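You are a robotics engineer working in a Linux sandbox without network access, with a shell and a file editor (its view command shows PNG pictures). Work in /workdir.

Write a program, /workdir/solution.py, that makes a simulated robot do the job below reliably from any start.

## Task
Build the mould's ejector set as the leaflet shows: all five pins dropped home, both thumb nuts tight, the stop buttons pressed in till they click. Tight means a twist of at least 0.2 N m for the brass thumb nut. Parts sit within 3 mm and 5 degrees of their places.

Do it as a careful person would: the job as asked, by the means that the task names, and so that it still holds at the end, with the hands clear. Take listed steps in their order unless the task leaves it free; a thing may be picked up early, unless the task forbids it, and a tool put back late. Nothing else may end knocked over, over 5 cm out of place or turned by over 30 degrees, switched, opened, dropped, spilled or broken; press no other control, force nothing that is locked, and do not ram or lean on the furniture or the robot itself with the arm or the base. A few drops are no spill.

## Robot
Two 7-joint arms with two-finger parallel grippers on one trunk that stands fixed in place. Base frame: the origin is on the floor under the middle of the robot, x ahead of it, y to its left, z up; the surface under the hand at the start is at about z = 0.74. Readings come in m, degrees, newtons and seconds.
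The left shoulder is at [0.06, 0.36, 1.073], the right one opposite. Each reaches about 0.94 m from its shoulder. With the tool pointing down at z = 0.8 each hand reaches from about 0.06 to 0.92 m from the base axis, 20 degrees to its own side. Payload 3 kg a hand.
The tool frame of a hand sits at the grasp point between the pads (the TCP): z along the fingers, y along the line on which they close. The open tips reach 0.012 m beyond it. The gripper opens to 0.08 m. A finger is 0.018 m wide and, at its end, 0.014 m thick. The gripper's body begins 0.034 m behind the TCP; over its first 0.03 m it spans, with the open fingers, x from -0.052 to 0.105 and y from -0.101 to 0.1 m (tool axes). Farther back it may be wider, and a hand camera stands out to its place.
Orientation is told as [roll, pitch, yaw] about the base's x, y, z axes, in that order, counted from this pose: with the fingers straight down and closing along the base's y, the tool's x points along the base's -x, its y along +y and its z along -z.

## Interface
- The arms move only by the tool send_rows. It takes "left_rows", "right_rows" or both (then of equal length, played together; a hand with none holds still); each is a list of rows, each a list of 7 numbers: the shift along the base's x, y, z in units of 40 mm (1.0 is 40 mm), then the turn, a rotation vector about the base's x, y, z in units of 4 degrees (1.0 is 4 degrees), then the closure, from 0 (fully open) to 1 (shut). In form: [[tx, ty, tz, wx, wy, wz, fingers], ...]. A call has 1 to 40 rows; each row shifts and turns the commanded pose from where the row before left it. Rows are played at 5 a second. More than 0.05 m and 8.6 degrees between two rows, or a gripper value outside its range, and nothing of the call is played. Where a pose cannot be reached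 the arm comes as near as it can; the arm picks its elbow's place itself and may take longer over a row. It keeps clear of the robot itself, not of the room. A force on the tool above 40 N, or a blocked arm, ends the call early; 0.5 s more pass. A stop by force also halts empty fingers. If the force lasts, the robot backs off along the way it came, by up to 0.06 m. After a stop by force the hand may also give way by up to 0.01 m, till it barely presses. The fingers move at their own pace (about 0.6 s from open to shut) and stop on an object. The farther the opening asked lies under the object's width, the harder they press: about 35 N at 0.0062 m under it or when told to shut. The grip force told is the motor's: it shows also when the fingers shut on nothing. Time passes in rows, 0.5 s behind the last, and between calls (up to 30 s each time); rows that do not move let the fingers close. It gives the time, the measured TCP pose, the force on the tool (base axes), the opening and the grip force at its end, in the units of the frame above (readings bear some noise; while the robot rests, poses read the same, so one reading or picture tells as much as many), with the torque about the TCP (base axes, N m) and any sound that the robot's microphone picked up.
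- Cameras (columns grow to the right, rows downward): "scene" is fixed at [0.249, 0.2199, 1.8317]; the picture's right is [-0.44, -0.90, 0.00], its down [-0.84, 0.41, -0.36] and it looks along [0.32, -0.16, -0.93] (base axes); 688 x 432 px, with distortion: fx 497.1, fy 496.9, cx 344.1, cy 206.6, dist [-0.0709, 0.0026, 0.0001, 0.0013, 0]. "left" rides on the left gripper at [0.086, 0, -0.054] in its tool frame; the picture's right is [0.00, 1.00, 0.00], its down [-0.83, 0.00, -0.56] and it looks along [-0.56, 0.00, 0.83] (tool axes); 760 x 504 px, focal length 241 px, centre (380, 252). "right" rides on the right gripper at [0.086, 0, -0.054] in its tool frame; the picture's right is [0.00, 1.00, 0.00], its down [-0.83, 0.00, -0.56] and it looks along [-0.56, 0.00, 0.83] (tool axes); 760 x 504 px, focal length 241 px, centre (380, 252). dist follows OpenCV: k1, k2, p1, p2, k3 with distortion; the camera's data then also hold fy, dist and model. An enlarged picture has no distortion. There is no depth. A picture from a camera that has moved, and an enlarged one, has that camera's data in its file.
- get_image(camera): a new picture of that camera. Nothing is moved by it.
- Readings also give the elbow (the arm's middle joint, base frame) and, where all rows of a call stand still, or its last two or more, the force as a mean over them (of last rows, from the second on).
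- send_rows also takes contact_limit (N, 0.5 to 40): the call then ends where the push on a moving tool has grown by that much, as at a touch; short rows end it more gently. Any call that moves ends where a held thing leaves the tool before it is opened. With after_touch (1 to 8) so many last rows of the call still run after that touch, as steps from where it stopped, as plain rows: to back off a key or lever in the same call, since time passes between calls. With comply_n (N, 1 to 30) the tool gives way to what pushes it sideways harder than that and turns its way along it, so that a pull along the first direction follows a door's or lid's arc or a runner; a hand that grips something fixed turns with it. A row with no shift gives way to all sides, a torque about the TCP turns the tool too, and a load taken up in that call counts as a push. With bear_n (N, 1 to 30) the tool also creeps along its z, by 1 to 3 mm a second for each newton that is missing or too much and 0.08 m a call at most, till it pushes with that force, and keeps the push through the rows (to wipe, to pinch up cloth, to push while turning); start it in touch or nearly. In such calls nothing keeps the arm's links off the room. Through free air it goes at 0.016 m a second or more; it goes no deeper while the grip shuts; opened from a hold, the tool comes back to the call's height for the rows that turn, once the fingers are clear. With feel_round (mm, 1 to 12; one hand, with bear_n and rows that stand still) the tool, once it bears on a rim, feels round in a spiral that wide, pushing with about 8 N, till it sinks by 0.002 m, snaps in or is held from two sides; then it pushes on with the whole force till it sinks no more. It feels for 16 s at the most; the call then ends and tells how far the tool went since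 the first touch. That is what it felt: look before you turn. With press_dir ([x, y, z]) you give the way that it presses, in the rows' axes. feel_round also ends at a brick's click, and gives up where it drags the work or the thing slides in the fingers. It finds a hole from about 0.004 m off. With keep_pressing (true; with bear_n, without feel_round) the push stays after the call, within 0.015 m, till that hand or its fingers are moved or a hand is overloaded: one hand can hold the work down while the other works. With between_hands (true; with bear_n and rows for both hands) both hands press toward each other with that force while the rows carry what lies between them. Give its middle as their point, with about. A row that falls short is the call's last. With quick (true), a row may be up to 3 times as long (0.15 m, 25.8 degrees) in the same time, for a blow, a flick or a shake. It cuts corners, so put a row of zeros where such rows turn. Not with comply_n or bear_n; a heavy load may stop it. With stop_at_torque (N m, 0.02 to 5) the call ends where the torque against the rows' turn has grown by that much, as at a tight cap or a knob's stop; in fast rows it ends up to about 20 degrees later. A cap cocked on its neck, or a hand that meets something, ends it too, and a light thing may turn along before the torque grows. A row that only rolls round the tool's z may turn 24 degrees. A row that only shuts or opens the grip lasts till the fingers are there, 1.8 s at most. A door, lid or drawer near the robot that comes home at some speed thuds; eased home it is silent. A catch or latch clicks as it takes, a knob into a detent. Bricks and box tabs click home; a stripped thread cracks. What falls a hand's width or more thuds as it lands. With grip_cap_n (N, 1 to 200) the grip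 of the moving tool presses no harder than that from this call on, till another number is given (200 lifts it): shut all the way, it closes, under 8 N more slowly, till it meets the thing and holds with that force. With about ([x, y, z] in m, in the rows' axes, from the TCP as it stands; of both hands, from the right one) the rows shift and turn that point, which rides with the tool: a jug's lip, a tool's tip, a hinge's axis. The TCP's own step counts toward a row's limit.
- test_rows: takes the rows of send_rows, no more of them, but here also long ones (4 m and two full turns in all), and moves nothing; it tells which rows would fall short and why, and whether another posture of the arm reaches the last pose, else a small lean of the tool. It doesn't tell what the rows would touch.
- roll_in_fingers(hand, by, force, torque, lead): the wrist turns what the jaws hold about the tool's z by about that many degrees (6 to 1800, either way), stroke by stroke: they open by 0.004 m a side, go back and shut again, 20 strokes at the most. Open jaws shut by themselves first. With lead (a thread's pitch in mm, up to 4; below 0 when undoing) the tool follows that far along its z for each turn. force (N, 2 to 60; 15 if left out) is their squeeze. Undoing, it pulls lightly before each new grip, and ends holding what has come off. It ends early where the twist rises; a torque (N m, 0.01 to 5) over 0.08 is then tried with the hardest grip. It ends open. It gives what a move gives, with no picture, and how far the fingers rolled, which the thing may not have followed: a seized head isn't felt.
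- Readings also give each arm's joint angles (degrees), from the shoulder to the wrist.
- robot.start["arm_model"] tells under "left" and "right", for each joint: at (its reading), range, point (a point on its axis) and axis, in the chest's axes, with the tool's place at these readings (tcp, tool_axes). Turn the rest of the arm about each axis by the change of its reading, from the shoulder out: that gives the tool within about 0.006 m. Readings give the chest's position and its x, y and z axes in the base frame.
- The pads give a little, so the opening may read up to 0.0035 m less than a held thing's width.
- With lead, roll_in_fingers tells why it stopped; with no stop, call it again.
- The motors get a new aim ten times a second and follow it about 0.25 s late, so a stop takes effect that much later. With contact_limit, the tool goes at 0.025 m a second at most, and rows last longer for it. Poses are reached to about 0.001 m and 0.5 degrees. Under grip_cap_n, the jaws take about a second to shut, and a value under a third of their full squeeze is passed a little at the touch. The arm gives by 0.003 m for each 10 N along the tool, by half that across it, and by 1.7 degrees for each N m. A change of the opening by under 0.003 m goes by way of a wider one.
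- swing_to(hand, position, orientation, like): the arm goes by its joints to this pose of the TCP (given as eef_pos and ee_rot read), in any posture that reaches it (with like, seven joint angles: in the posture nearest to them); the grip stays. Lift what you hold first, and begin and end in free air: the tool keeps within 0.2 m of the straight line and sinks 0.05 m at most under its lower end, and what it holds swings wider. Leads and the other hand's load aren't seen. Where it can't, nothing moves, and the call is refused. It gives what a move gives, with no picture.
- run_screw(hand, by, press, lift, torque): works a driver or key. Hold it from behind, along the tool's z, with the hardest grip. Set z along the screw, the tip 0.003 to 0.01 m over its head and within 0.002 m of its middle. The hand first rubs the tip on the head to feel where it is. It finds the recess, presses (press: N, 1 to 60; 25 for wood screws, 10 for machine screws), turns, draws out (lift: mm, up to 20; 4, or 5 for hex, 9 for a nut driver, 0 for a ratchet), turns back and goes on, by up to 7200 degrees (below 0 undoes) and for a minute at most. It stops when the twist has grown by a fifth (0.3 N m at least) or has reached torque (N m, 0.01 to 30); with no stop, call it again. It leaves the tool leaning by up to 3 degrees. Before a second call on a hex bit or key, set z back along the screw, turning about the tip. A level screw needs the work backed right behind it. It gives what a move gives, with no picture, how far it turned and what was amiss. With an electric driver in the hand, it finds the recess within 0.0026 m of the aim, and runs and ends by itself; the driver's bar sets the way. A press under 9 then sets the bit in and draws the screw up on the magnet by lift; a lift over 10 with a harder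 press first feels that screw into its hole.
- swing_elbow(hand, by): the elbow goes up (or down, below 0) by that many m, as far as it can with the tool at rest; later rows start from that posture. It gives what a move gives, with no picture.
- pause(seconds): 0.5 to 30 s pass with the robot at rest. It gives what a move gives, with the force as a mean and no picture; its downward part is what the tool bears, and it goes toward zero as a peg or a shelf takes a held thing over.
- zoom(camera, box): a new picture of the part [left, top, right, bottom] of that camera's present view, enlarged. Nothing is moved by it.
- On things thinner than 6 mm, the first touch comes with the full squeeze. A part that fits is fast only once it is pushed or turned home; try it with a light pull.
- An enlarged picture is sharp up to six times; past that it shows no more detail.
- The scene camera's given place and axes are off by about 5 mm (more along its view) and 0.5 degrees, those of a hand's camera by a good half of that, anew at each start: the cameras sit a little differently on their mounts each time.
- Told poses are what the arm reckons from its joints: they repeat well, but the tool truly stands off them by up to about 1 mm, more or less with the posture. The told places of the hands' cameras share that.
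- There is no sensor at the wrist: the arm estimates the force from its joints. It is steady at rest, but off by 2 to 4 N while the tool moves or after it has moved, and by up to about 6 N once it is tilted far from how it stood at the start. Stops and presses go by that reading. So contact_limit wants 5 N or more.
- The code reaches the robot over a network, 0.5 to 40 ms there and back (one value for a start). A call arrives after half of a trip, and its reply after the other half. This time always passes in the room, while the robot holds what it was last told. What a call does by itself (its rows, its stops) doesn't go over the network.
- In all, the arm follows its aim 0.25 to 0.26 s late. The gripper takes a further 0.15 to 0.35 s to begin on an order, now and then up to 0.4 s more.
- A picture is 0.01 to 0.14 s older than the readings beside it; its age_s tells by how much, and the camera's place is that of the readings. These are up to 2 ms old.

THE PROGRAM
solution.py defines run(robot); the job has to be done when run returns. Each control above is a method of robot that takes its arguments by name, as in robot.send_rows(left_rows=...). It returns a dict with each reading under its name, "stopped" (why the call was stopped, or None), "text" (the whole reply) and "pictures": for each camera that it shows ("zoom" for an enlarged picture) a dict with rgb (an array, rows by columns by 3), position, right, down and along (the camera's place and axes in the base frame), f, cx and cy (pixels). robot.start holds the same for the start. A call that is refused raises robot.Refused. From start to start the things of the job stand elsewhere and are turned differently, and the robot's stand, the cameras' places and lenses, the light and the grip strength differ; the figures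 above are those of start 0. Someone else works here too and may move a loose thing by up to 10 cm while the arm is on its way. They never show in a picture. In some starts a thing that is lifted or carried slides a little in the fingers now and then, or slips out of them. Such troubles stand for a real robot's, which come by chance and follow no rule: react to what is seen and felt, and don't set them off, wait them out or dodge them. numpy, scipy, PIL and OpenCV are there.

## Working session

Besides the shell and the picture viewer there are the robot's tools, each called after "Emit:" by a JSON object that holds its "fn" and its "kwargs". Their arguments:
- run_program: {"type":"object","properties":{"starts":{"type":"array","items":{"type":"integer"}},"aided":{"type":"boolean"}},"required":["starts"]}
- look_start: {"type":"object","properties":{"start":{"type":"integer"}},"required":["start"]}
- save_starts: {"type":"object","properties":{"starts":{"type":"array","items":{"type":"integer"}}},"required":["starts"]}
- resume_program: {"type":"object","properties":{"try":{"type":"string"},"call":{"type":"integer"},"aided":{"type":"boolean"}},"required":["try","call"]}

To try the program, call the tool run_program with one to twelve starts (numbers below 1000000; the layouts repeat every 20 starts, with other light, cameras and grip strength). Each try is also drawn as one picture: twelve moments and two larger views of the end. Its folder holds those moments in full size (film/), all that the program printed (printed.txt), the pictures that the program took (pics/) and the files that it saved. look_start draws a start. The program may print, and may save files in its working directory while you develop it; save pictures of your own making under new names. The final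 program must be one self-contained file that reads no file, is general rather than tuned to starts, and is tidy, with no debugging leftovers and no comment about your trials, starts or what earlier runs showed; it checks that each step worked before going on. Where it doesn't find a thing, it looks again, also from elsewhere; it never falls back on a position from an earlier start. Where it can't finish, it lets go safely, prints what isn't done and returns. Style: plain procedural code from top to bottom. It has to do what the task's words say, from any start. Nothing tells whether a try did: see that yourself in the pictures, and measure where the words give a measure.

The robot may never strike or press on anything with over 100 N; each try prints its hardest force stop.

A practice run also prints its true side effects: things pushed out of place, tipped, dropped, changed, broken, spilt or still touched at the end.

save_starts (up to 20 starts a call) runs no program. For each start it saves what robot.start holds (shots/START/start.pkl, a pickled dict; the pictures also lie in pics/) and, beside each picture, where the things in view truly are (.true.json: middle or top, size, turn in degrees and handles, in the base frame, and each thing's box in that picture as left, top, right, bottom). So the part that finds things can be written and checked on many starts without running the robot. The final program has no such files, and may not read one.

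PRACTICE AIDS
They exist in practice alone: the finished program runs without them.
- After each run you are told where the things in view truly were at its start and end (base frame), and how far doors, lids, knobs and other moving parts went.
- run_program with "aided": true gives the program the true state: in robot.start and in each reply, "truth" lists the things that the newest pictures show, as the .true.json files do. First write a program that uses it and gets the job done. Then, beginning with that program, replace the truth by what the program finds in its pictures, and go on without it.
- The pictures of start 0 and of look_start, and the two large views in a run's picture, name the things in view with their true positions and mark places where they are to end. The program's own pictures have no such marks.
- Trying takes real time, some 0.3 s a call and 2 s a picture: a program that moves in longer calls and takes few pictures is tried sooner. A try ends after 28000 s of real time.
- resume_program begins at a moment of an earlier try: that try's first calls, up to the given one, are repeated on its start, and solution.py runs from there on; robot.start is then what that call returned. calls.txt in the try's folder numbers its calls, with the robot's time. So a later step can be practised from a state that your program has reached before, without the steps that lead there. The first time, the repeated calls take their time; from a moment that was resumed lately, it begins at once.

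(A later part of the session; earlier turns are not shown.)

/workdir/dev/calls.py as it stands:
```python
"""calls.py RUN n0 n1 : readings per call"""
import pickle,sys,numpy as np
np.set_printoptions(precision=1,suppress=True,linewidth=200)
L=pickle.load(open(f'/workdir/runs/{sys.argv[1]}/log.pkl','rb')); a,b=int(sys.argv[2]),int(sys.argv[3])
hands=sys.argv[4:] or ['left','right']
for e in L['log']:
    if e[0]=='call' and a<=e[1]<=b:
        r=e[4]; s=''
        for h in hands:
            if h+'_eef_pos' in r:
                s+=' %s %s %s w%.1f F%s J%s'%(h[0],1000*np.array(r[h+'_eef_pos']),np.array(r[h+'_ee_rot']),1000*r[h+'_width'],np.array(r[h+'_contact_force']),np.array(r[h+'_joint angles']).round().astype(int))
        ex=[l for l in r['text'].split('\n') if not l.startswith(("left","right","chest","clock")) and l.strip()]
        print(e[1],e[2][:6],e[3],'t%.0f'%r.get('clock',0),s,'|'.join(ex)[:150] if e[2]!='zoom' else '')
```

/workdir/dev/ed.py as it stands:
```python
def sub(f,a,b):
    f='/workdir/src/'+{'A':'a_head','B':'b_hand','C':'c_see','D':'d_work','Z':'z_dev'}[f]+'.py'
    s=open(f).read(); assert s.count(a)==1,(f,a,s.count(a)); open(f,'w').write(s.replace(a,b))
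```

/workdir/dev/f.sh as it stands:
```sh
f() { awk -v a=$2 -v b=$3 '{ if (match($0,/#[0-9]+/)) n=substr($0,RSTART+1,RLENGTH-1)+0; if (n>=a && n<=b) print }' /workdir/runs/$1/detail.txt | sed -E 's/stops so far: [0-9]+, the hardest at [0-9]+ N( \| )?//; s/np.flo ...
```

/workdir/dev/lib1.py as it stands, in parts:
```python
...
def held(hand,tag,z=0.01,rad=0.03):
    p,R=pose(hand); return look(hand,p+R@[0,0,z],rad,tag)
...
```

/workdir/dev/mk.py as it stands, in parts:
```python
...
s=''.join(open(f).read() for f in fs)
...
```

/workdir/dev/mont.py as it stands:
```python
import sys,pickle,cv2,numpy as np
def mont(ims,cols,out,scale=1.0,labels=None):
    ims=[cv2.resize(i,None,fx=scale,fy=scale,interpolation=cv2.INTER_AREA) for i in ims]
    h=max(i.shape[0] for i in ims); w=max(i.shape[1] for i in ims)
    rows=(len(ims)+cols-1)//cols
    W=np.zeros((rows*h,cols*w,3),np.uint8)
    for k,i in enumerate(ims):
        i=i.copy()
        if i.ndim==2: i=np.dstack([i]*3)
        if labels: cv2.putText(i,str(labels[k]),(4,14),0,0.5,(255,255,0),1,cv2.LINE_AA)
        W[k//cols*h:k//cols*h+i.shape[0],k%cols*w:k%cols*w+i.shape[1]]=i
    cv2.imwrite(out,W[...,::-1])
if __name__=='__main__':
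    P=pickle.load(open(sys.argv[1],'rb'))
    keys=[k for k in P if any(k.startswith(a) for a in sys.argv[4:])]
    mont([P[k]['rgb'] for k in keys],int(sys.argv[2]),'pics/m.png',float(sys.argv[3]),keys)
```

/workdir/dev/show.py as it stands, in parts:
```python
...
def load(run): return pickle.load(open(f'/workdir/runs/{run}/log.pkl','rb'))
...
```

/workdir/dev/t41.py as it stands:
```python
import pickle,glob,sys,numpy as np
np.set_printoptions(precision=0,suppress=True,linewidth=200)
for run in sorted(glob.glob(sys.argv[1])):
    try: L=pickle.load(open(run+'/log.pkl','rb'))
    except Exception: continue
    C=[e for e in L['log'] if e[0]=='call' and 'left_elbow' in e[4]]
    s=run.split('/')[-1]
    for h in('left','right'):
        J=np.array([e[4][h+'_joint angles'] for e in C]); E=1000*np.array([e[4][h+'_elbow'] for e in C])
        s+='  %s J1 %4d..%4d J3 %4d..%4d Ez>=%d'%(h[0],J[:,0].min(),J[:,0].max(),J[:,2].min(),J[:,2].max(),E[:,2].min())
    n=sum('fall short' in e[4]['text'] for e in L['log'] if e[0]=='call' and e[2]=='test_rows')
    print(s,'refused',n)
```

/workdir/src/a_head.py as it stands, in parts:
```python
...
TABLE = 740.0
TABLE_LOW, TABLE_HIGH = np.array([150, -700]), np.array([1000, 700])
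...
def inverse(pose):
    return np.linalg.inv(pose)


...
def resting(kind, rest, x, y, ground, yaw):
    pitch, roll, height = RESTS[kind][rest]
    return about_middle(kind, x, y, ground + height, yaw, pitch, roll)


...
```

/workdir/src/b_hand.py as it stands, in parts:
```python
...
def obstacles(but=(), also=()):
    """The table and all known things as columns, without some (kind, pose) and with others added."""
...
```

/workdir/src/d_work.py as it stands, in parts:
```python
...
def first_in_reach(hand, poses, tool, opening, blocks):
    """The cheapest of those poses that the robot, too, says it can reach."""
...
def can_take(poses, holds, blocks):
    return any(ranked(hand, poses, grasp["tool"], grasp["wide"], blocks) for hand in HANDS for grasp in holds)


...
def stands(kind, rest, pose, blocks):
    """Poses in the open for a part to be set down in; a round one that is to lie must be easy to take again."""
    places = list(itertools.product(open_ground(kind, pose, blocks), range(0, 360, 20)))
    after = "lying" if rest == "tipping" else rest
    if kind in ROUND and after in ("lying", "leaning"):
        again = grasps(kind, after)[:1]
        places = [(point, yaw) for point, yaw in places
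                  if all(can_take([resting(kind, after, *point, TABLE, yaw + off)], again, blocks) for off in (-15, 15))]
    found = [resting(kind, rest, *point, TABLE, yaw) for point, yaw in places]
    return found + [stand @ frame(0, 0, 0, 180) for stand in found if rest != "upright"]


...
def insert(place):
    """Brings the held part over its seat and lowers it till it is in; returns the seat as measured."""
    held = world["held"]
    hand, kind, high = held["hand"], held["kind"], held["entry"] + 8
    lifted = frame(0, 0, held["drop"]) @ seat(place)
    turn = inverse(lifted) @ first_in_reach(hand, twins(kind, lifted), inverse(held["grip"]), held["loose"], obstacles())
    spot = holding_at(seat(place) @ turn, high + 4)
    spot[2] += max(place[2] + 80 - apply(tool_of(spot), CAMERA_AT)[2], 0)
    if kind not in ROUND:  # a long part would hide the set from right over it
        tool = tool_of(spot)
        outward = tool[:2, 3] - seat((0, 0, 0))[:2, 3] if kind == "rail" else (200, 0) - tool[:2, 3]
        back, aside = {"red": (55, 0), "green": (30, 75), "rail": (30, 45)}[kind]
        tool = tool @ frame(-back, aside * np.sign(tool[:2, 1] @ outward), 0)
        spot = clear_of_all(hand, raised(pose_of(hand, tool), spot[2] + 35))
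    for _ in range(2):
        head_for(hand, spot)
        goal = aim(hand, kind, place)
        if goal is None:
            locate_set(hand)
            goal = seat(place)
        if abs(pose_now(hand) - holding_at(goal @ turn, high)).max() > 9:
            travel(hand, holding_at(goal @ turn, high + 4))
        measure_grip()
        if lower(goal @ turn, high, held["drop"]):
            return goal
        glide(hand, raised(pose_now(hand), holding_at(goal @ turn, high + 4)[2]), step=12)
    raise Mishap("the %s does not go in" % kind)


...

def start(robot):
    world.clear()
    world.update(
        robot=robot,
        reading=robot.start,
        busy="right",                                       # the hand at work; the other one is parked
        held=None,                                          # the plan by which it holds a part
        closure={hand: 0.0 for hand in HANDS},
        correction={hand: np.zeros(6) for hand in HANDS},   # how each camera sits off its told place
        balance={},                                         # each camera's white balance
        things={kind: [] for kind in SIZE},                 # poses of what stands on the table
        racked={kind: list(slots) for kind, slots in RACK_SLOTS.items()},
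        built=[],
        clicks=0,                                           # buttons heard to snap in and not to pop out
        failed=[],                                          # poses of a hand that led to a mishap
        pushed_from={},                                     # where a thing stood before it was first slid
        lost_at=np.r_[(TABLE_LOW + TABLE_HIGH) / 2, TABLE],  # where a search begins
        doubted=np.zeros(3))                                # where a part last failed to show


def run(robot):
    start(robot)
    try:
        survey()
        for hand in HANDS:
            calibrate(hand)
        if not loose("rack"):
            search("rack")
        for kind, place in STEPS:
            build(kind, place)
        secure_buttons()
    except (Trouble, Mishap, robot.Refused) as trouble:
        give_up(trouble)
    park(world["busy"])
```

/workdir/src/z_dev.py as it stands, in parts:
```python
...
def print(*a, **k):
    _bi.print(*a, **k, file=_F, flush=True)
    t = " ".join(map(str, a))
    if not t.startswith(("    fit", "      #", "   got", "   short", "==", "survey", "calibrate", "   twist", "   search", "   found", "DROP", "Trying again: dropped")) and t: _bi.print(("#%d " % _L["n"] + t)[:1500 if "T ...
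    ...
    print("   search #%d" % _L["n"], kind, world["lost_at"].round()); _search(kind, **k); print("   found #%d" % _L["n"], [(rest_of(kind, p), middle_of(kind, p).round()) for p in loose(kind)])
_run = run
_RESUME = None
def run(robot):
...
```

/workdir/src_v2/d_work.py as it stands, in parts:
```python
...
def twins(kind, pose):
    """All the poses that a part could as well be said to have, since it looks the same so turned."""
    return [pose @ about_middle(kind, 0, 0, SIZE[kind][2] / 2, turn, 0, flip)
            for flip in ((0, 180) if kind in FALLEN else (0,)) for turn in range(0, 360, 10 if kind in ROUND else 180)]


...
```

```bash
cd /workdir && python3 - <<'E'
import sys; sys.path.insert(0,'dev')
from ed import sub
sub('D','''        places = [(point, yaw) for point, yaw in places
                  if all(can_take([resting(kind, after, *point, TABLE, yaw + off)], again, blocks) for off in (-15, 15))]
''','''        places = [(point, yaw) for point, yaw in places if all(
            can_take([resting(kind, after, *point, TABLE, yaw + off)], again, blocks) for off in (-15, 15))]
''')
sub('D','''    turn = inverse(lifted) @ first_in_reach(hand, twins(kind, lifted), inverse(held["grip"]), held["loose"], obstacles())
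''','''    twin = first_in_reach(hand, twins(kind, lifted), inverse(held["grip"]), held["loose"], obstacles())
    turn = inverse(lifted) @ twin
''')
sub('D','    except (Trouble, Mishap, robot.Refused) as trouble:\n','    except Exception as trouble:  # whatever went wrong, the hand must not be left holding or pressing\n')
sub('D','''        lost_at=np.r_[(TABLE_LOW + TABLE_HIGH) / 2, TABLE],  # where a search begins
''','''        lost_at=np.r_[(TABLE_LOW + TABLE_HIGH) / 2, TABLE], # where a search begins
''')
import re
p='src/d_work.py'; s=open(p).read()
a=s.index('def start(robot)'); b=s.index('def run(robot)')
blk=s[a:b]
blk='\n'.join(re.sub(r'^(.*?)\s+# (.*)$',lambda m:m.group(1).ljust(60)+'  # '+m.group(2),l) for l in blk.split('\n'))
open(p,'w').write(s[:a]+blk+s[b:])
sub('Z','''_run = run
''','''_give_up = give_up
def give_up(trouble):
    print(_tb.format_exc()); _give_up(trouble)
_run = run
''')
E
sed -n '/^def secure_buttons/,$p' src/d_work.py; grep -n '.\{121,\}' src/[a-d]_*.py | cut -c5-; python3 dev/mk.py
```

```text
def secure_buttons():
    """Presses the buttons in again if one has been heard to pop out."""
    buttons = [step for step in STEPS if step[0] == "button"]
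    for kind, place in buttons:
        if world["clicks"] < len(buttons):
            world["built"].remove((kind, place))
            push_home(hand_for(seat(place)[:, 3]), kind, place)
            world["built"].append((kind, place))
    if world["clicks"] < len(buttons):
        print("Not done: a stop button has not been heard to click.")


def give_up(trouble):
    """Lets go safely and says what is not done."""
    hand = world["busy"]
    with contextlib.suppress(Mishap, world["robot"].Refused):
        if world["held"]:
            put_back()
        else:
            let_go(hand, opening_now(hand) + 10)
    print("Stopped: %s." % trouble)
    for kind, place in STEPS:
        if (kind, place) not in world["built"]:
            print("Not done: the %s at %g, %g mm from the core plate's middle." % (kind, *place[:2]))


def start(robot):
    world.clear()
    world.update(
        robot=robot,
        reading=robot.start,
        busy="right",                                         # the hand at work; the other one is parked
        held=None,                                            # the plan by which it holds a part
        closure={hand: 0.0 for hand in HANDS},
        correction={hand: np.zeros(6) for hand in HANDS},     # how each camera sits off its told place
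        balance={},                                           # each camera's white balance
        things={kind: [] for kind in SIZE},                   # poses of what stands on the table
        racked={kind: list(slots) for kind, slots in RACK_SLOTS.items()},
        built=[],
        clicks=0,                                             # buttons heard to snap in and not to pop out
        failed=[],                                            # poses of a hand that led to a mishap
        pushed_from={},                                       # where a thing stood before it was first slid
        lost_at=np.r_[(TABLE_LOW + TABLE_HIGH) / 2, TABLE],   # where a search begins
        doubted=np.zeros(3))                                  # where a part last failed to show


def run(robot):
    start(robot)
    try:
        survey()
        for hand in HANDS:
            calibrate(hand)
        if not loose("rack"):
            search("rack")
        for kind, place in STEPS:
            build(kind, place)
        secure_buttons()
    except Exception as trouble:  # whatever went wrong, the hand must not be left holding or pressing
        give_up(trouble)
    park(world["busy"])
```

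Emit:
{"fn": "run_program", "kwargs": {"starts": [99,100,101,102,103,104,105,106,107,111,115,118]}}

```text
start 99: the program ran to its end; ended at 675 s after 461 calls; force stops 0; side effects: none; picture: runs/045_start99/film.png
truly, at the start (base frame, m): mould core plate middle [0.528, -0.016, 0.803], turned 134.0 degrees; ejector pin middle [0.683, -0.21, 0.79], turned -92.0 degrees; ejector pin middle [0.681, -0.26, 0.79], turned -92.0 degrees; ejector pin middle [0.679, -0.31, 0.79], turned -92.0 degrees; ejector pin middle [0.677, -0.36, 0.79], turned -92.0 degrees; bronze sprue pin middle [0.632, -0.224, 0.79], turned -92.0 degrees; die spring middle [0.694, 0.121, 0.755], turned -163.0 degrees; spacer rail middle [0.654, 0.47, 0.771], turned -165.0 degrees; die spring middle [0.578, -0.453, 0.755], turned -52.0 degrees; spacer rail middle [0.579, 0.381, 0.771], turned 168.0 degrees; red retainer plate middle [0.64, 0.193, 0.757], turned 8.0 degrees; green back plate middle [0.489, 0.298, 0.746], turned 170.0 degrees; brass thumb nut middle [0.549, -0.198, 0.747], turned -6.0 degrees; black stop button middle [0.63, -0.288, 0.78], turned -92.0 degrees; brass thumb nut middle [0.7, -0.075, 0.747], turned -126.0 degrees; black stop button middle [0.628, -0.343, 0.78], turned -92.0 degrees
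truly, at the end (base frame, m): mould core plate middle [0.528, -0.016, 0.803], turned 134.0 degrees; ejector pin middle [0.489, 0.001, 0.811], turned -125.0 degrees; ejector pin middle [0.544, -0.057, 0.811], turned -77.0 degrees; ejector pin middle [0.514, 0.025, 0.811], turned -62.0 degrees; bronze sprue pin middle [0.529, -0.016, 0.811], turned -134.0 degrees; die spring middle [0.577, -0.066, 0.828], turned -155.0 degrees; spacer rail middle [0.568, 0.022, 0.844], turned 134.0 degrees; spacer rail middle [0.489, -0.054, 0.844], turned 134.0 degrees; red retainer plate middle [0.529, -0.016, 0.86], turned -47.0 degrees; green back plate middle [0.529, -0.016, 0.861], turned 134.0 degrees; brass thumb nut middle [0.51, 0.004, 0.874], turned 0.0 degrees; black stop button middle [0.567, -0.08, 0.867], turned -96.0 degrees; brass thumb nut middle [0.547, -0.035, 0.874], turned -144.0 degrees; black stop button middle [0.491, 0.049, 0.867], turned 23.0 degrees
#461 calls 461 cpu 36 built 15

start 100: the program ran to its end; ended at 669 s after 451 calls; force stops 0; side effects: none; picture: runs/045_start100/film.png
truly, at the start (base frame, m): mould core plate middle [0.511, 0.082, 0.803], turned 122.0 degrees; ejector pin middle [0.566, -0.092, 0.79], turned -81.0 degrees; ejector pin middle [0.573, -0.142, 0.79], turned -81.0 degrees; ejector pin middle [0.581, -0.191, 0.79], turned -81.0 degrees; ejector pin middle [0.588, -0.241, 0.79], turned -81.0 degrees; bronze sprue pin middle [0.518, -0.115, 0.79], turned -81.0 degrees; die spring middle [0.683, -0.048, 0.755], turned 60.0 degrees; spacer rail middle [0.503, 0.483, 0.771], turned -62.0 degrees; die spring middle [0.703, -0.101, 0.755], turned -18.0 degrees; spacer rail middle [0.715,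 0.192, 0.771], turned -27.0 degrees; red retainer plate middle [0.498, 0.258, 0.757], turned -8.0 degrees; green back plate middle [0.682, 0.388, 0.746], turned 94.0 degrees; brass thumb nut middle [0.724, 0.082, 0.747], turned -55.0 degrees; black stop button middle [0.528, -0.179, 0.78], turned -81.0 degrees; brass thumb nut middle [0.666, -0.326, 0.747], turned -84.0 degrees; black stop button middle [0.536, -0.233, 0.78], turned -81.0 degrees
truly, at the end (base frame, m): mould core plate middle [0.511, 0.082, 0.803], turned 122.0 degrees; ejector pin middle [0.519, 0.039, 0.811], turned -1.0 degrees; ejector pin middle [0.547, 0.057, 0.811], turned -52.0 degrees; ejector pin middle [0.505, 0.125, 0.811], turned -71.0 degrees; ejector pin middle [0.476, 0.107, 0.811], turned -126.0 degrees; bronze sprue pin middle [0.512, 0.082, 0.811], turned 18.0 degrees; die spring middle [0.474, 0.141, 0.828], turned 61.0 degrees; spacer rail middle [0.465, 0.053, 0.844], turned -58.0 degrees; die spring middle [0.549, 0.023, 0.828], turned -16.0 degrees; spacer rail middle [0.558, 0.112, 0.844], turned -58.0 degrees; red retainer plate middle [0.512, 0.082, 0.86], turned -58.0 degrees; green back plate middle [0.512, 0.082, 0.861], turned 122.0 degrees; brass thumb nut middle [0.526, 0.059, 0.874], turned -127.0 degrees; black stop button middle [0.487, 0.152, 0.867], turned -78.0 degrees; brass thumb nut middle [0.497, 0.105, 0.874], turned -125.0 degrees; black stop button middle [0.537, 0.011, 0.867], turned 12.0 degrees
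#451 calls 451 cpu 39 built 15

start 101: the program ran to its end; ended at 688 s after 466 calls; force stops 0; side effects: none; picture: runs/045_start101/film.png
truly, at the start (base frame, m): mould core plate middle [0.461, 0.079, 0.803], turned -51.0 degrees; ejector pin middle [0.647, -0.101, 0.79], turned -92.0 degrees; ejector pin middle [0.645, -0.151, 0.79], turned -92.0 degrees; ejector pin middle [0.644, -0.201, 0.79], turned -92.0 degrees; ejector pin middle [0.643, -0.251, 0.79], turned -92.0 degrees; bronze sprue pin middle [0.597, -0.115, 0.79], turned -92.0 degrees; die spring middle [0.664, 0.014, 0.755], turned -91.0 degrees; spacer rail middle [0.704, 0.476, 0.771], turned -140.0 degrees; die spring middle [0.612, 0.119, 0.755], turned 115.0 degrees; spacer rail middle [0.499, 0.392, 0.771], turned 17.0 degrees; red retainer plate middle [0.679, 0.264, 0.757], turned -96.0 degrees; green back plate middle [0.381, 0.321, 0.746], turned -91.0 degrees; brass thumb nut middle [0.504, -0.251, 0.747], turned 149.0 degrees; black stop button middle [0.595, -0.18, 0.78], turned -92.0 degrees; brass thumb nut middle [0.383, -0.097, 0.747], turned -160.0 degrees; black stop button middle [0.593, -0.235, 0.78], turned -92.0 degrees
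truly, at the end (base frame, m): mould core plate middle [0.461, 0.079, 0.803], turned -51.0 degrees; ejector pin middle [0.499, 0.059, 0.811], turned -147.0 degrees; ejector pin middle [0.422, 0.1, 0.811], turned -156.0 degrees; ejector pin middle [0.472, 0.037, 0.811], turned -66.0 degrees; ejector pin middle [0.449, 0.121, 0.811], turned -98.0 degrees; bronze sprue pin middle [0.46, 0.079, 0.811], turned 23.0 degrees; die spring middle [0.505, 0.025, 0.828], turned -93.0 degrees; spacer rail middle [0.418, 0.045, 0.844], turned 129.0 degrees; die spring middle [0.416, 0.134, 0.828], turned 116.0 degrees; spacer rail middle [0.504, 0.114, 0.844], turned -51.0 degrees; red retainer plate middle [0.46, 0.079, 0.86], turned -51.0 degrees; green back plate middle [0.46, 0.079, 0.861], turned -51.0 degrees; brass thumb nut middle [0.443, 0.1, 0.874], turned 124.0 degrees; black stop button middle [0.427, 0.146, 0.867], turned -92.0 degrees; brass thumb nut middle [0.477, 0.058, 0.874], turned 177.0 degrees; black stop button middle [0.494, 0.012, 0.867], turned 10.0 degrees
#466 calls 466 cpu 38 built 15

start 102: the program ran to its end; ended at 683 s after 461 calls; force stops 0; side effects: none; picture: runs/045_start102/film.png
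truly, at the start (base frame, m): mould core plate middle [0.626, 0.027, 0.803], turned 4.0 degrees; ejector pin middle [0.698, -0.183, 0.79], turned -85.0 degrees; ejector pin middle [0.702, -0.233, 0.79], turned -85.0 degrees; ejector pin middle [0.706, -0.283, 0.79], turned -85.0 degrees; ejector pin middle [0.71, -0.332, 0.79], turned -85.0 degrees; bronze sprue pin middle [0.649, -0.202, 0.79], turned -85.0 degrees; die spring middle [0.527, -0.46, 0.755], turned 27.0 degrees; spacer rail middle [0.608, 0.485, 0.771], turned 42.0 degrees; die spring middle [0.516, -0.256, 0.755], turned -138.0 degrees; spacer rail middle [0.626, 0.267, 0.771], turned 128.0 degrees; red retainer plate middle [0.56, 0.157, 0.757], turned -2.0 degrees; green back plate middle [0.398, 0.211, 0.746], turned -114.0 degrees; brass thumb nut middle [0.534, -0.108, 0.747], turned -173.0 degrees; black stop button middle [0.654, -0.267, 0.78], turned -85.0 degrees; brass thumb nut middle [0.434, -0.13, 0.747], turned 1.0 degrees; black stop button middle [0.659, -0.321, 0.78], turned -85.0 degrees
truly, at the end (base frame, m): mould core plate middle [0.626, 0.026, 0.803], turned 4.0 degrees; ejector pin middle [0.667, 0.012, 0.811], turned -11.0 degrees; ejector pin middle [0.665, 0.045, 0.811], turned 20.0 degrees; ejector pin middle [0.585, 0.04, 0.811], turned -97.0 degrees; bronze sprue pin middle [0.626, 0.026, 0.811], turned -125.0 degrees; die spring middle [0.556, 0.022, 0.828], turned 30.0 degrees; spacer rail middle [0.622, 0.081, 0.844], turned 4.0 degrees; die spring middle [0.696, 0.031, 0.828], turned -130.0 degrees; spacer rail middle [0.629, -0.029, 0.844], turned -176.0 degrees; red retainer plate middle [0.626, 0.026, 0.86], turned 4.0 degrees; green back plate middle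 [0.626, 0.026, 0.861], turned -176.0 degrees; brass thumb nut middle [0.599, 0.024, 0.874], turned 159.0 degrees; black stop button middle [0.552, 0.038, 0.867], turned -89.0 degrees; brass thumb nut middle [0.653, 0.028, 0.874], turned -24.0 degrees; black stop button middle [0.7, 0.014, 0.867], turned 84.0 degrees
#461 calls 461 cpu 36 built 15

start 103: the program ran to its end; ended at 836 s after 547 calls; force stops 1, the hardest at 40 N; side effects: none; picture: runs/045_start103/film.png
truly, at the start (base frame, m): mould core plate middle [0.61, -0.075, 0.803], turned -103.0 degrees; ejector pin middle [0.75, -0.273, 0.79], turned -96.0 degrees; ejector pin middle [0.745, -0.323, 0.79], turned -96.0 degrees; ejector pin middle [0.739, -0.373, 0.79], turned -96.0 degrees; ejector pin middle [0.734, -0.423, 0.79], turned -96.0 degrees; bronze sprue pin middle [0.699, -0.283, 0.79], turned -96.0 degrees; die spring middle [0.505, -0.336, 0.755], turned 126.0 degrees; spacer rail middle [0.483, 0.068, 0.771], turned -6.0 degrees; die spring middle [0.468, -0.067, 0.755], turned -167.0 degrees; spacer rail middle [0.841, 0.395, 0.771], turned 69.0 degrees; red retainer plate middle [0.668, 0.148, 0.757], turned 136.0 degrees; green back plate middle [0.565, 0.453, 0.746], turned 131.0 degrees; brass thumb nut middle [0.452, -0.181, 0.747], turned -118.0 degrees; black stop button middle [0.692, -0.348, 0.78], turned -96.0 degrees; brass thumb nut middle [0.515, -0.25, 0.747], turned 16.0 degrees; black stop button middle [0.686, -0.402, 0.78], turned -96.0 degrees
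truly, at the end (base frame, m): mould core plate middle [0.619, -0.078, 0.803], turned -103.0 degrees; ejector pin middle [0.611, -0.035, 0.811], turned -9.0 degrees; ejector pin middle [0.644, -0.042, 0.811], turned 146.0 degrees; ejector pin middle [0.593, -0.113, 0.811], turned -104.0 degrees; ejector pin middle [0.626, -0.12, 0.811], turned -164.0 degrees; bronze sprue pin middle [0.618, -0.078, 0.811], turned 22.0 degrees; die spring middle [0.634, -0.009, 0.828], turned 123.0 degrees; spacer rail middle [0.565, -0.066, 0.844], turned 77.0 degrees; die spring middle [0.603, -0.146, 0.828], turned -173.0 degrees; spacer rail middle [0.672, -0.09, 0.844], turned -103.0 degrees; red retainer plate middle [0.619, -0.077, 0.86], turned 77.0 degrees; green back plate middle [0.619, -0.077, 0.861], turned 77.0 degrees; brass thumb nut middle [0.625, -0.051, 0.874], turned -161.0 degrees; black stop button middle [0.586, -0.145, 0.867], turned -93.0 degrees; brass thumb nut middle [0.613, -0.104, 0.874], turned -15.0 degrees; black stop button middle [0.651, -0.01, 0.867], turned -33.0 degrees
#54 Trying again: the spring is not where it was
#56 Trying again: the spring is not where it was
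#60 PUSH core right 68 [ 0.97 -0.23] [527. -57. 811. -13. -24.   0.] 48
#91 Trying again: the spring is not where it was
#113 CHECK FAILED spring
#547 calls 547 cpu 107 built 15

start 104: the program ran to its end; ended at 671 s after 455 calls; force stops 0; side effects: none; picture: runs/045_start104/film.png
truly, at the start (base frame, m): mould core plate middle [0.507, 0.014, 0.803], turned 98.0 degrees; ejector pin middle [0.616, -0.163, 0.79], turned -87.0 degrees; ejector pin middle [0.618, -0.213, 0.79], turned -87.0 degrees; ejector pin middle [0.621, -0.263, 0.79], turned -87.0 degrees; ejector pin middle [0.624, -0.312, 0.79], turned -87.0 degrees; bronze sprue pin middle [0.567, -0.18, 0.79], turned -87.0 degrees; die spring middle [0.612, 0.003, 0.755], turned 99.0 degrees; spacer rail middle [0.412, 0.485, 0.771], turned -60.0 degrees; die spring middle [0.495, -0.155, 0.755], turned -146.0 degrees; spacer rail middle [0.696, 0.374, 0.771], turned -23.0 degrees; red retainer plate middle [0.354, 0.071, 0.757], turned -111.0 degrees; green back plate middle [0.601, 0.251, 0.746], turned -170.0 degrees; brass thumb nut middle [0.462, -0.216, 0.747], turned -44.0 degrees; black stop button middle [0.57, -0.245, 0.78], turned -87.0 degrees; brass thumb nut middle [0.373, -0.212, 0.747], turned 62.0 degrees; black stop button middle [0.573, -0.3, 0.78], turned -87.0 degrees
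truly, at the end (base frame, m): mould core plate middle [0.507, 0.014, 0.803], turned 98.0 degrees; ejector pin middle [0.496, -0.027, 0.811], turned -36.0 degrees; ejector pin middle [0.53, -0.023, 0.811], turned -63.0 degrees; ejector pin middle [0.486, 0.052, 0.811], turned -142.0 degrees; bronze sprue pin middle [0.508, 0.014, 0.811], turned 28.0 degrees; die spring middle [0.517, -0.055, 0.828], turned 96.0 degrees; spacer rail middle [0.453, 0.007, 0.844], turned -83.0 degrees; die spring middle [0.498, 0.084, 0.828], turned -140.0 degrees; spacer rail middle [0.561, 0.021, 0.844], turned -82.0 degrees; red retainer plate middle [0.508, 0.015, 0.86], turned -83.0 degrees; green back plate middle [0.508, 0.014, 0.861], turned 98.0 degrees; brass thumb nut middle [0.511, -0.012, 0.874], turned -73.0 degrees; black stop button middle [0.515, 0.089, 0.867], turned -83.0 degrees; brass thumb nut middle [0.504, 0.041, 0.874], turned 29.0 degrees; black stop button middle [0.501, -0.06, 0.867], turned -13.0 degrees
#455 calls 455 cpu 42 built 15

start 105: the program ran to its end; ended at 741 s after 506 calls; force stops 0; side effects: none; picture: runs/045_start105/film.png
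truly, at the start (base frame, m): mould core plate middle [0.506, 0.092, 0.803], turned 147.0 degrees; ejector pin middle [0.638, -0.214, 0.79], turned -109.0 degrees; ejector pin middle [0.621, -0.261, 0.79], turned -109.0 degrees; ejector pin middle [0.605, -0.308, 0.79], turned -109.0 degrees; ejector pin middle [0.588, -0.355, 0.79], turned -109.0 degrees; bronze sprue pin middle [0.586, -0.212, 0.79], turned -109.0 degrees; die spring middle [0.404, -0.286, 0.755], turned 76.0 degrees; spacer rail middle [0.528, 0.48, 0.771], turned -176.0 degrees; die spring middle [0.657, -0.11, 0.755], turned -137.0 degrees; spacer rail middle [0.751, 0.427, 0.771], turned -114.0 degrees; red retainer plate middle [0.518, 0.251, 0.757], turned 0.0 degrees; green back plate middle [0.518, 0.343, 0.746], turned -166.0 degrees; brass thumb nut middle [0.41, -0.198, 0.747], turned 122.0 degrees; black stop button middle [0.564, -0.273, 0.78], turned -109.0 degrees; brass thumb nut middle [0.716, 0.02, 0.747], turned -60.0 degrees; black stop button middle [0.546, -0.325, 0.78], turned -109.0 degrees
truly, at the end (base frame, m): mould core plate middle [0.506, 0.092, 0.803], turned 147.0 degrees; ejector pin middle [0.464, 0.099, 0.811], turned -121.0 degrees; ejector pin middle [0.482, 0.127, 0.811], turned -48.0 degrees; bronze sprue pin middle [0.506, 0.091, 0.811], turned -160.0 degrees; die spring middle [0.448, 0.131, 0.828], turned 65.0 degrees; spacer rail middle [0.476, 0.046, 0.844], turned 146.0 degrees; die spring middle [0.565, 0.053, 0.828], turned -141.0 degrees; spacer rail middle [0.536, 0.137, 0.844], turned 146.0 degrees; red retainer plate middle [0.506, 0.091, 0.86], turned -33.0 degrees; green back plate middle [0.506, 0.092, 0.861], turned 147.0 degrees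; brass thumb nut middle [0.529, 0.077, 0.874], turned 88.0 degrees; black stop button middle [0.558, 0.038, 0.867], turned -114.0 degrees; brass thumb nut middle [0.484, 0.106, 0.874], turned -148.0 degrees; black stop button middle [0.454, 0.146, 0.867], turned 17.0 degrees; pin block middle [0.59, -0.277, 0.76], turned -109.0 degrees
#244 Trying again: the nut slipped out of the fingers
#506 calls 506 cpu 36 built 15

start 106: the program ran to its end; ended at 702 s after 473 calls; force stops 0; side effects: none; picture: runs/045_start106/film.png
truly, at the start (base frame, m): mould core plate middle [0.491, -0.022, 0.803], turned -11.0 degrees; ejector pin middle [0.539, -0.151, 0.79], turned -80.0 degrees; ejector pin middle [0.547, -0.2, 0.79], turned -80.0 degrees; ejector pin middle [0.556, -0.249, 0.79], turned -80.0 degrees; ejector pin middle [0.564, -0.298, 0.79], turned -80.0 degrees; bronze sprue pin middle [0.492, -0.174, 0.79], turned -80.0 degrees; die spring middle [0.394, -0.243, 0.755], turned -140.0 degrees; spacer rail middle [0.46, 0.485, 0.771], turned 174.0 degrees; die spring middle [0.54, 0.099, 0.755], turned -42.0 degrees; spacer rail middle [0.729, 0.43, 0.771], turned 118.0 degrees; red retainer plate middle [0.543, 0.162, 0.757], turned 1.0 degrees; green back plate middle [0.578, 0.378, 0.746], turned 155.0 degrees; brass thumb nut middle [0.632, -0.093, 0.747], turned 79.0 degrees; black stop button middle [0.503, -0.238, 0.78], turned -80.0 degrees; brass thumb nut middle [0.488, -0.37, 0.747], turned -165.0 degrees; black stop button middle [0.512, -0.292, 0.78], turned -80.0 degrees
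truly, at the end (base frame, m): mould core plate middle [0.491, -0.022, 0.803], turned -11.0 degrees; ejector pin middle [0.528, -0.046, 0.811], turned -32.0 degrees; ejector pin middle [0.534, -0.013, 0.811], turned 4.0 degrees; ejector pin middle [0.455, 0.002, 0.811], turned -91.0 degrees; ejector pin middle [0.449, -0.031, 0.811], turned -20.0 degrees; bronze sprue pin middle [0.491, -0.022, 0.811], turned -142.0 degrees; die spring middle [0.56, -0.036, 0.828], turned -140.0 degrees; spacer rail middle [0.501, 0.032, 0.844], turned 170.0 degrees; die spring middle [0.423, -0.01, 0.828], turned -42.0 degrees; spacer rail middle [0.48, -0.076, 0.844], turned 169.0 degrees; red retainer plate middle [0.491, -0.022, 0.86], turned -11.0 degrees; green back plate middle [0.491, -0.022, 0.861], turned 169.0 degrees; brass thumb nut middle [0.465, -0.017, 0.874], turned 43.0 degrees; black stop button middle [0.423, 0.008, 0.867], turned -80.0 degrees; brass thumb nut middle [0.518, -0.027, 0.874], turned 168.0 degrees; black stop button middle [0.56, -0.052, 0.867], turned 70.0 degrees
#82 Trying again: the red slipped out of the fingers
#231 Trying again: the nut is not where it was
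#473 calls 473 cpu 45 built 15

start 107: the program ran to its end; ended at 670 s after 461 calls; force stops 0; side effects: none; picture: runs/045_start107/film.png
truly, at the start (base frame, m): mould core plate middle [0.492, -0.086, 0.803], turned -81.0 degrees; ejector pin middle [0.537, -0.24, 0.79], turned -85.0 degrees; ejector pin middle [0.541, -0.289, 0.79], turned -85.0 degrees; ejector pin middle [0.546, -0.339, 0.79], turned -85.0 degrees; ejector pin middle [0.55, -0.389, 0.79], turned -85.0 degrees; bronze sprue pin middle [0.488, -0.259, 0.79], turned -85.0 degrees; die spring middle [0.65, -0.346, 0.755], turned -154.0 degrees; spacer rail middle [0.465, 0.126, 0.771], turned 147.0 degrees; die spring middle [0.541, -0.508, 0.755], turned -121.0 degrees; spacer rail middle [0.357, 0.27, 0.771], turned -156.0 degrees; red retainer plate middle [0.338, -0.144, 0.757], turned 76.0 degrees; green back plate middle [0.307, 0.088, 0.746], turned -122.0 degrees; brass thumb nut middle [0.307, -0.316, 0.747], turned 148.0 degrees; black stop button middle [0.494, -0.324, 0.78], turned -85.0 degrees; brass thumb nut middle [0.651, -0.302, 0.747], turned 101.0 degrees; black stop button middle [0.499, -0.378, 0.78], turned -85.0 degrees
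truly, at the end (base frame, m): mould core plate middle [0.492, -0.087, 0.803], turned -81.0 degrees; ejector pin middle [0.481, -0.129, 0.811], turned -100.0 degrees; ejector pin middle [0.502, -0.045, 0.811], turned -20.0 degrees; die spring middle [0.503, -0.156, 0.828], turned -156.0 degrees; spacer rail middle [0.437, -0.095, 0.844], turned 99.0 degrees; spacer rail middle [0.546, -0.078, 0.844], turned -81.0 degrees; red retainer plate middle [0.491, -0.087, 0.86], turned 99.0 degrees; green back plate middle [0.491, -0.087, 0.861], turned -81.0 degrees; brass thumb nut middle [0.496, -0.114, 0.874], turned 100.0 degrees; black stop button middle [0.496, -0.012, 0.867], turned -61.0 degrees; brass thumb nut middle [0.487, -0.06, 0.874], turned 77.0 degrees; black stop button middle [0.486, -0.161, 0.867], turned -80.0 degrees; pin block middle [0.519, -0.316, 0.76], turned -85.0 degrees
#461 calls 461 cpu 39 built 15

start 111: the program ran to its end; ended at 707 s after 475 calls; force stops 0; side effects: none; picture: runs/045_start111/film.png
truly, at the start (base frame, m): mould core plate middle [0.612, -0.031, 0.803], turned -171.0 degrees; ejector pin middle [0.572, -0.235, 0.79], turned -90.0 degrees; ejector pin middle [0.573, -0.285, 0.79], turned -90.0 degrees; ejector pin middle [0.573, -0.335, 0.79], turned -90.0 degrees; ejector pin middle [0.573, -0.385, 0.79], turned -90.0 degrees; bronze sprue pin middle [0.522, -0.25, 0.79], turned -90.0 degrees; die spring middle [0.41, 0.044, 0.755], turned 102.0 degrees; spacer rail middle [0.472, 0.448, 0.771], turned 61.0 degrees; die spring middle [0.792, -0.3, 0.755], turned -91.0 degrees; spacer rail middle [0.702, 0.189, 0.771], turned 97.0 degrees; red retainer plate middle [0.455, 0.207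, 0.757], turned 6.0 degrees; green back plate middle [0.525, 0.312, 0.746], turned -11.0 degrees; brass thumb nut middle [0.47, 0.117, 0.747], turned 64.0 degrees; black stop button middle [0.523, -0.315, 0.78], turned -90.0 degrees; brass thumb nut middle [0.441, -0.128, 0.747], turned 57.0 degrees; black stop button middle [0.523, -0.37, 0.78], turned -90.0 degrees
truly, at the end (base frame, m): mould core plate middle [0.612, -0.031, 0.803], turned -171.0 degrees; ejector pin middle [0.576, -0.054, 0.811], turned -18.0 degrees; ejector pin middle [0.655, -0.041, 0.811], turned -33.0 degrees; bronze sprue pin middle [0.613, -0.031, 0.811], turned -147.0 degrees; die spring middle [0.682, -0.02, 0.828], turned 101.0 degrees; spacer rail middle [0.604, 0.023, 0.844], turned 9.0 degrees; die spring middle [0.544, -0.042, 0.828], turned -96.0 degrees; spacer rail middle [0.622, -0.085, 0.844], turned -171.0 degrees; red retainer plate middle [0.613, -0.031, 0.86], turned 9.0 degrees; green back plate middle [0.613, -0.031, 0.861], turned 9.0 degrees; brass thumb nut middle [0.639, -0.026, 0.874], turned 36.0 degrees; black stop button middle [0.538, -0.027, 0.867], turned -91.0 degrees; brass thumb nut middle [0.586, -0.035, 0.874], turned 25.0 degrees; black stop button middle [0.687, -0.036, 0.867], turned 77.0 degrees; pin block middle [0.549, -0.31, 0.76], turned -90.0 degrees
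#475 calls 475 cpu 41 built 15

start 115: the program ran to its end; ended at 693 s after 473 calls; force stops 0; side effects: none; picture: runs/045_start115/film.png
truly, at the start (base frame, m): mould core plate middle [0.436, 0.093, 0.803], turned 175.0 degrees; ejector pin middle [0.554, -0.081, 0.79], turned -80.0 degrees; ejector pin middle [0.562, -0.13, 0.79], turned -80.0 degrees; ejector pin middle [0.571, -0.179, 0.79], turned -80.0 degrees; ejector pin middle [0.58, -0.229, 0.79], turned -80.0 degrees; bronze sprue pin middle [0.507, -0.104, 0.79], turned -80.0 degrees; die spring middle [0.376, -0.15, 0.755], turned 171.0 degrees; spacer rail middle [0.431, 0.487, 0.771], turned 138.0 degrees; die spring middle [0.487, -0.311, 0.755], turned -179.0 degrees; spacer rail middle [0.64, 0.398, 0.771], turned -38.0 degrees; red retainer plate middle [0.433, 0.249, 0.757], turned 11.0 degrees; green back plate middle [0.399, 0.345, 0.746], turned 5.0 degrees; brass thumb nut middle [0.385, -0.015, 0.747], turned 63.0 degrees; black stop button middle [0.518, -0.168, 0.78], turned -80.0 degrees; brass thumb nut middle [0.555, -0.31, 0.747], turned 63.0 degrees; black stop button middle [0.528, -0.223, 0.78], turned -80.0 degrees
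truly, at the end (base frame, m): mould core plate middle [0.436, 0.093, 0.803], turned 175.0 degrees; ejector pin middle [0.477, 0.107, 0.811], turned -95.0 degrees; ejector pin middle [0.474, 0.073, 0.811], turned -19.0 degrees; ejector pin middle [0.397, 0.114, 0.811], turned -84.0 degrees; ejector pin middle [0.394, 0.081, 0.811], turned -19.0 degrees; bronze sprue pin middle [0.436, 0.094, 0.811], turned -130.0 degrees; die spring middle [0.506, 0.087, 0.828], turned 175.0 degrees; spacer rail middle [0.431, 0.038, 0.844], turned 175.0 degrees; spacer rail middle [0.441, 0.148, 0.844], turned -5.0 degrees; red retainer plate middle [0.436, 0.094, 0.86], turned -5.0 degrees; green back plate middle [0.436, 0.094, 0.861], turned -5.0 degrees; brass thumb nut middle [0.409, 0.096, 0.874], turned 8.0 degrees; black stop button middle [0.507, 0.071, 0.867], turned 55.0 degrees; brass thumb nut middle [0.462, 0.091, 0.874], turned 41.0 degrees; black stop button middle [0.364, 0.117, 0.867], turned -75.0 degrees
#473 calls 473 cpu 40 built 15

start 118: the program ran to its end; ended at 729 s after 494 calls; force stops 0; side effects: none; picture: runs/045_start118/film.png
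truly, at the start (base frame, m): mould core plate middle [0.439, -0.081, 0.803], turned -10.0 degrees; ejector pin middle [0.514, -0.214, 0.79], turned -93.0 degrees; ejector pin middle [0.511, -0.264, 0.79], turned -93.0 degrees; ejector pin middle [0.509, -0.314, 0.79], turned -93.0 degrees; ejector pin middle [0.506, -0.364, 0.79], turned -93.0 degrees; bronze sprue pin middle [0.463, -0.227, 0.79], turned -93.0 degrees; die spring middle [0.65, -0.112, 0.755], turned -29.0 degrees; spacer rail middle [0.411, 0.05, 0.771], turned -1.0 degrees; die spring middle [0.353, -0.205, 0.755], turned 109.0 degrees; spacer rail middle [0.598, 0.068, 0.771], turned 159.0 degrees; red retainer plate middle [0.519, 0.199, 0.757], turned -5.0 degrees; green back plate middle [0.502, 0.399, 0.746], turned 33.0 degrees; brass thumb nut middle [0.744, -0.343, 0.747], turned -49.0 degrees; black stop button middle [0.46, -0.291, 0.78], turned -93.0 degrees; brass thumb nut middle [0.345, -0.3, 0.747], turned -22.0 degrees; black stop button middle [0.457, -0.346, 0.78], turned -93.0 degrees
truly, at the end (base frame, m): mould core plate middle [0.439, -0.081, 0.803], turned -10.0 degrees; ejector pin middle [0.476, -0.104, 0.811], turned -23.0 degrees; die spring middle [0.508, -0.093, 0.828], turned -30.0 degrees; spacer rail middle [0.448, -0.027, 0.844], turned -9.0 degrees; die spring middle [0.371, -0.07, 0.828], turned 119.0 degrees; spacer rail middle [0.43, -0.135, 0.844], turned 170.0 degrees; red retainer plate middle [0.44, -0.081, 0.86], turned -9.0 degrees; green back plate middle [0.44, -0.081, 0.861], turned -9.0 degrees; brass thumb nut middle [0.466, -0.085, 0.874], turned -78.0 degrees; black stop button middle [0.509, -0.109, 0.867], turned 11.0 degrees; brass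 thumb nut middle [0.413, -0.076, 0.874], turned -55.0 degrees; black stop button middle [0.37, -0.053, 0.867], turned -91.0 degrees; pin block middle [0.486, -0.287, 0.76], turned -93.0 degrees
#494 calls 494 cpu 40 built 15
```

```bash
cd /workdir && . dev/f.sh; f 045_start103 48 125 | cut -c1-230; python3 dev/calls.py 045_start103 60 70 right | cut -c1-220; python3 dev/t41.py 'runs/045_*'; grep -h "twist [0-9-]" runs/045_*/detail.txt | awk '{printf "%s ",$2}'
```

```text
== spring (-70, 0, 813.0)  #49 t=82
    fit #51 refine spring [2.21 1.87 0.  ]
   got plan #51 spring right rest upright [468. -68. 755.] cost 4 
    fit #54 refine spring None
Trying again: the spring is not where it was
    fit #56 refine spring None
Trying again: the spring is not where it was
   search #56 spring [536. -79. 750.]
   found #58 [('upright', ([541., -78., 755.]))]
    fit #60 refine spring None
PUSH core right 68 [ 0.97 -0.23] [527. -57. 811. -13. -24.   0.] 48
      #65 send_rows stopped in row 4 (right hand): passed its limit at 40 N (the readings are from after the stop)
    fit #69 core [0.6  0.57 0.  ] [ 0.    0.   -0.85] share 0.81 [618.4 -78.1 740. ] 0.2s
    fit #69 core [-0.7  -1.03  0.  ] [ 0.  0. -1.] share 0.30 [ 600.3 -156.5  740. ] 0.2s
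    fit #69 core [0.37 0.72 0.  ] [ 0.    0.   -0.84] share 0.31 [636.1   0.1 740. ] 0.3s
    fit #69 core [ 0.59 -0.06  0.  ] [0.   0.   1.22] share 0.24 [650.8 -85.9 740. ] 0.3s
    fit #69 core [-0.49 -0.3   0.  ] [0.   0.   0.73] share 0.27 [584.9 -70.6 740. ] 0.4s
   got pushed [([618., -78., 776.])]
    fit #71 refine spring [0.44 0.47 0.  ]
   got plan #71 spring right rest upright [545. -78. 755.] cost 58 aside
    fit #74 refine spring [-1.86  0.43  0.  ]
   got #78 right [532.9 -75.3 791.6 -14.6 -23.6  -0.4] w 17.8
      #87 send_rows stopped in row 5 (right hand): changed by as much as was asked
   short 3.0 True
    fit #91 refine spring None
Trying again: the spring is not where it was
    fit #93 refine spring [-0.17  0.1   0.  ]
   got plan #93 spring right rest lying [ 530. -405.  750.] cost 20 
    fit #96 refine spring [0.25 0.32 0.  ]
   got #100 right [ 533.1 -405.3  780.9  -11.    35.     0.3] w 18.0
    fit #103 core [ 0.27  0.33 -0.94] [ 0.    0.   -0.35] share 0.67 [618.6 -77.8 739.1] 0.6s
   short 0.3 True
CHECK FAILED spring
   twist check spring
== red (0, 0, 843.0)  #121 t=221
    fit #125 red [-0.62  1.32  0.  ] [ 0.    0.   -0.16] share 0.88 [668.6 148.3 740. ] 0.4s
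   got plan #125 red left rest upright [669. 148. 746.] cost 2 
60 zoom {'camera': 'right', 'box': [82, 0, 665, 386]} t0  
61 test_r {} t0  every row is in reach
62 send_r {} t129  r [527.3 -56.2 842.5] [  0.1 -23.9 -13.4] w48.0 F[ 1.  -1.6 -0.5] J[ 64  24 -31 134 -32  11  82] 
63 send_r {'contact_limit': 8} t132  r [527.3 -57.8 811.3] [ -0.4 -24.1 -13.2] w48.0 F[ 0.4 -0.1 -0.7] J[ 65  30 -32 133 -32   8  84] 
64 send_r {} t134  r [535.  -56.9 809.4] [  0.1 -23.6 -13. ] w48.0 F[-17.4   2.5  -2. ] J[ 62  30 -29 132 -31   7  81] 
65 send_r {} t136  r [541.7 -58.9 809. ] [  0.  -23.2 -12.7] w48.0 F[-0.6 -0.3 -0.3] J[ 60  30 -28 131 -31   8  80] stops so far: 1, the hardest at 40 N|stopped in row 4 (right hand): the force on the tool passed its lim
66 send_r {} t137  r [527.1 -55.6 809.4] [  0.  -23.3 -12.7] w48.0 F[ 2.3 -1.1 -0.6] J[ 63  30 -30 132 -31   7  82] stops so far: 1, the hardest at 40 N
67 send_r {} t140  r [526.7 -55.5 910.2] [  0.  -23.3 -12.7] w48.0 F[ 0.7 -1.1 -1.5] J[ 64  13 -30 135 -31  21  76] stops so far: 1, the hardest at 40 N
68 send_r {} t142  r [ 618.1  -77.6 1033.6] [ -0.1   0.  -12.5] w48.0 F[-0.6 -1.4 -1.1] J[ 45  16 -20 104   6  61  35] stops so far: 1, the hardest at 40 N
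69 zoom {'camera': 'right', 'box': [78, 0, 676, 396]} t0  
70 send_r {} t153  r [545.1 -78.7 954.5] [-0.1 -0.1  9.8] w37.9 F[ 1.1 -0.7  1.1] J[ 46  11 -16 123   4  46  18] stops so far: 1, the hardest at 40 N
045_start100  l J1  -35..  60 J3  -27..  41 Ez>=1183  r J1  -61..  52 J3  -37..  59 Ez>=1210 refused 0
045_start101  l J1  -23..  42 J3  -38..  23 Ez>=1259  r J1 -109..  48 J3  -27.. 154 Ez>=1200 refused 0
045_start102  l J1  -23..  29 J3  -29..  20 Ez>=1249  r J1  -49..  39 J3  -30..  61 Ez>=1189 refused 0
045_start103  l J1  -39..  43 J3  -37..  35 Ez>=1134  r J1  -32.. 100 J3  -73..  60 Ez>=1179 refused 0
045_start104  l J1  -56..  27 J3  -26..  64 Ez>=1263  r J1  -23..  40 J3  -19..  67 Ez>=1215 refused 0
045_start105  l J1  -51..  35 J3  -17..  58 Ez>=1164  r J1  -27..  54 J3  -29..  62 Ez>=1241 refused 0
045_start106  l J1  -39..  28 J3  -25..  38 Ez>=1246  r J1  -55..  46 J3  -37..  59 Ez>=1228 refused 0
045_start107  l J1 -140..  43 J3  -31.. 125 Ez>=1156  r J1  -23..  46 J3  -33..  37 Ez>=1269 refused 0
045_start111  l J1  -54..  36 J3  -25..  50 Ez>=1204  r J1  -68..  49 J3  -14..  67 Ez>=1192 refused 0
045_start115  l J1  -14..  39 J3  -27..  24 Ez>=1196  r J1  -23..  90 J3  -44..  41 Ez>=1288 refused 0
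045_start118  l J1 -143..  34 J3  -29.. 144 Ez>=1155  r J1  -45..  40 J3  -30..  53 Ez>=1212 refused 0
045_start99  l J1  -24..  65 J3  -35..  31 Ez>=1226  r J1  -23..  50 J3  -37..  63 Ez>=1177 refused 0
0.23 0.42 0.24 0.43 0.37 0.32 0.19 0.46 0.47 0.43 0.48 0.15 0.33 0.48 0.3 0.54 0.22 0.26 0.31 0.32 0.34 0.4 0.38 0.32 0.32 0.24 
```

```bash
cd /workdir && python3 dev/show.py 045_start103 3 0.6 $(python3 - <<'E'
import pickle
L=pickle.load(open('/workdir/runs/045_start103/log.pkl','rb'))
print(*[e[1] for e in L['log'] if e[0]=='view' and 48<=e[1]<=122][:15])
E
)
```

```text
(no output)
```

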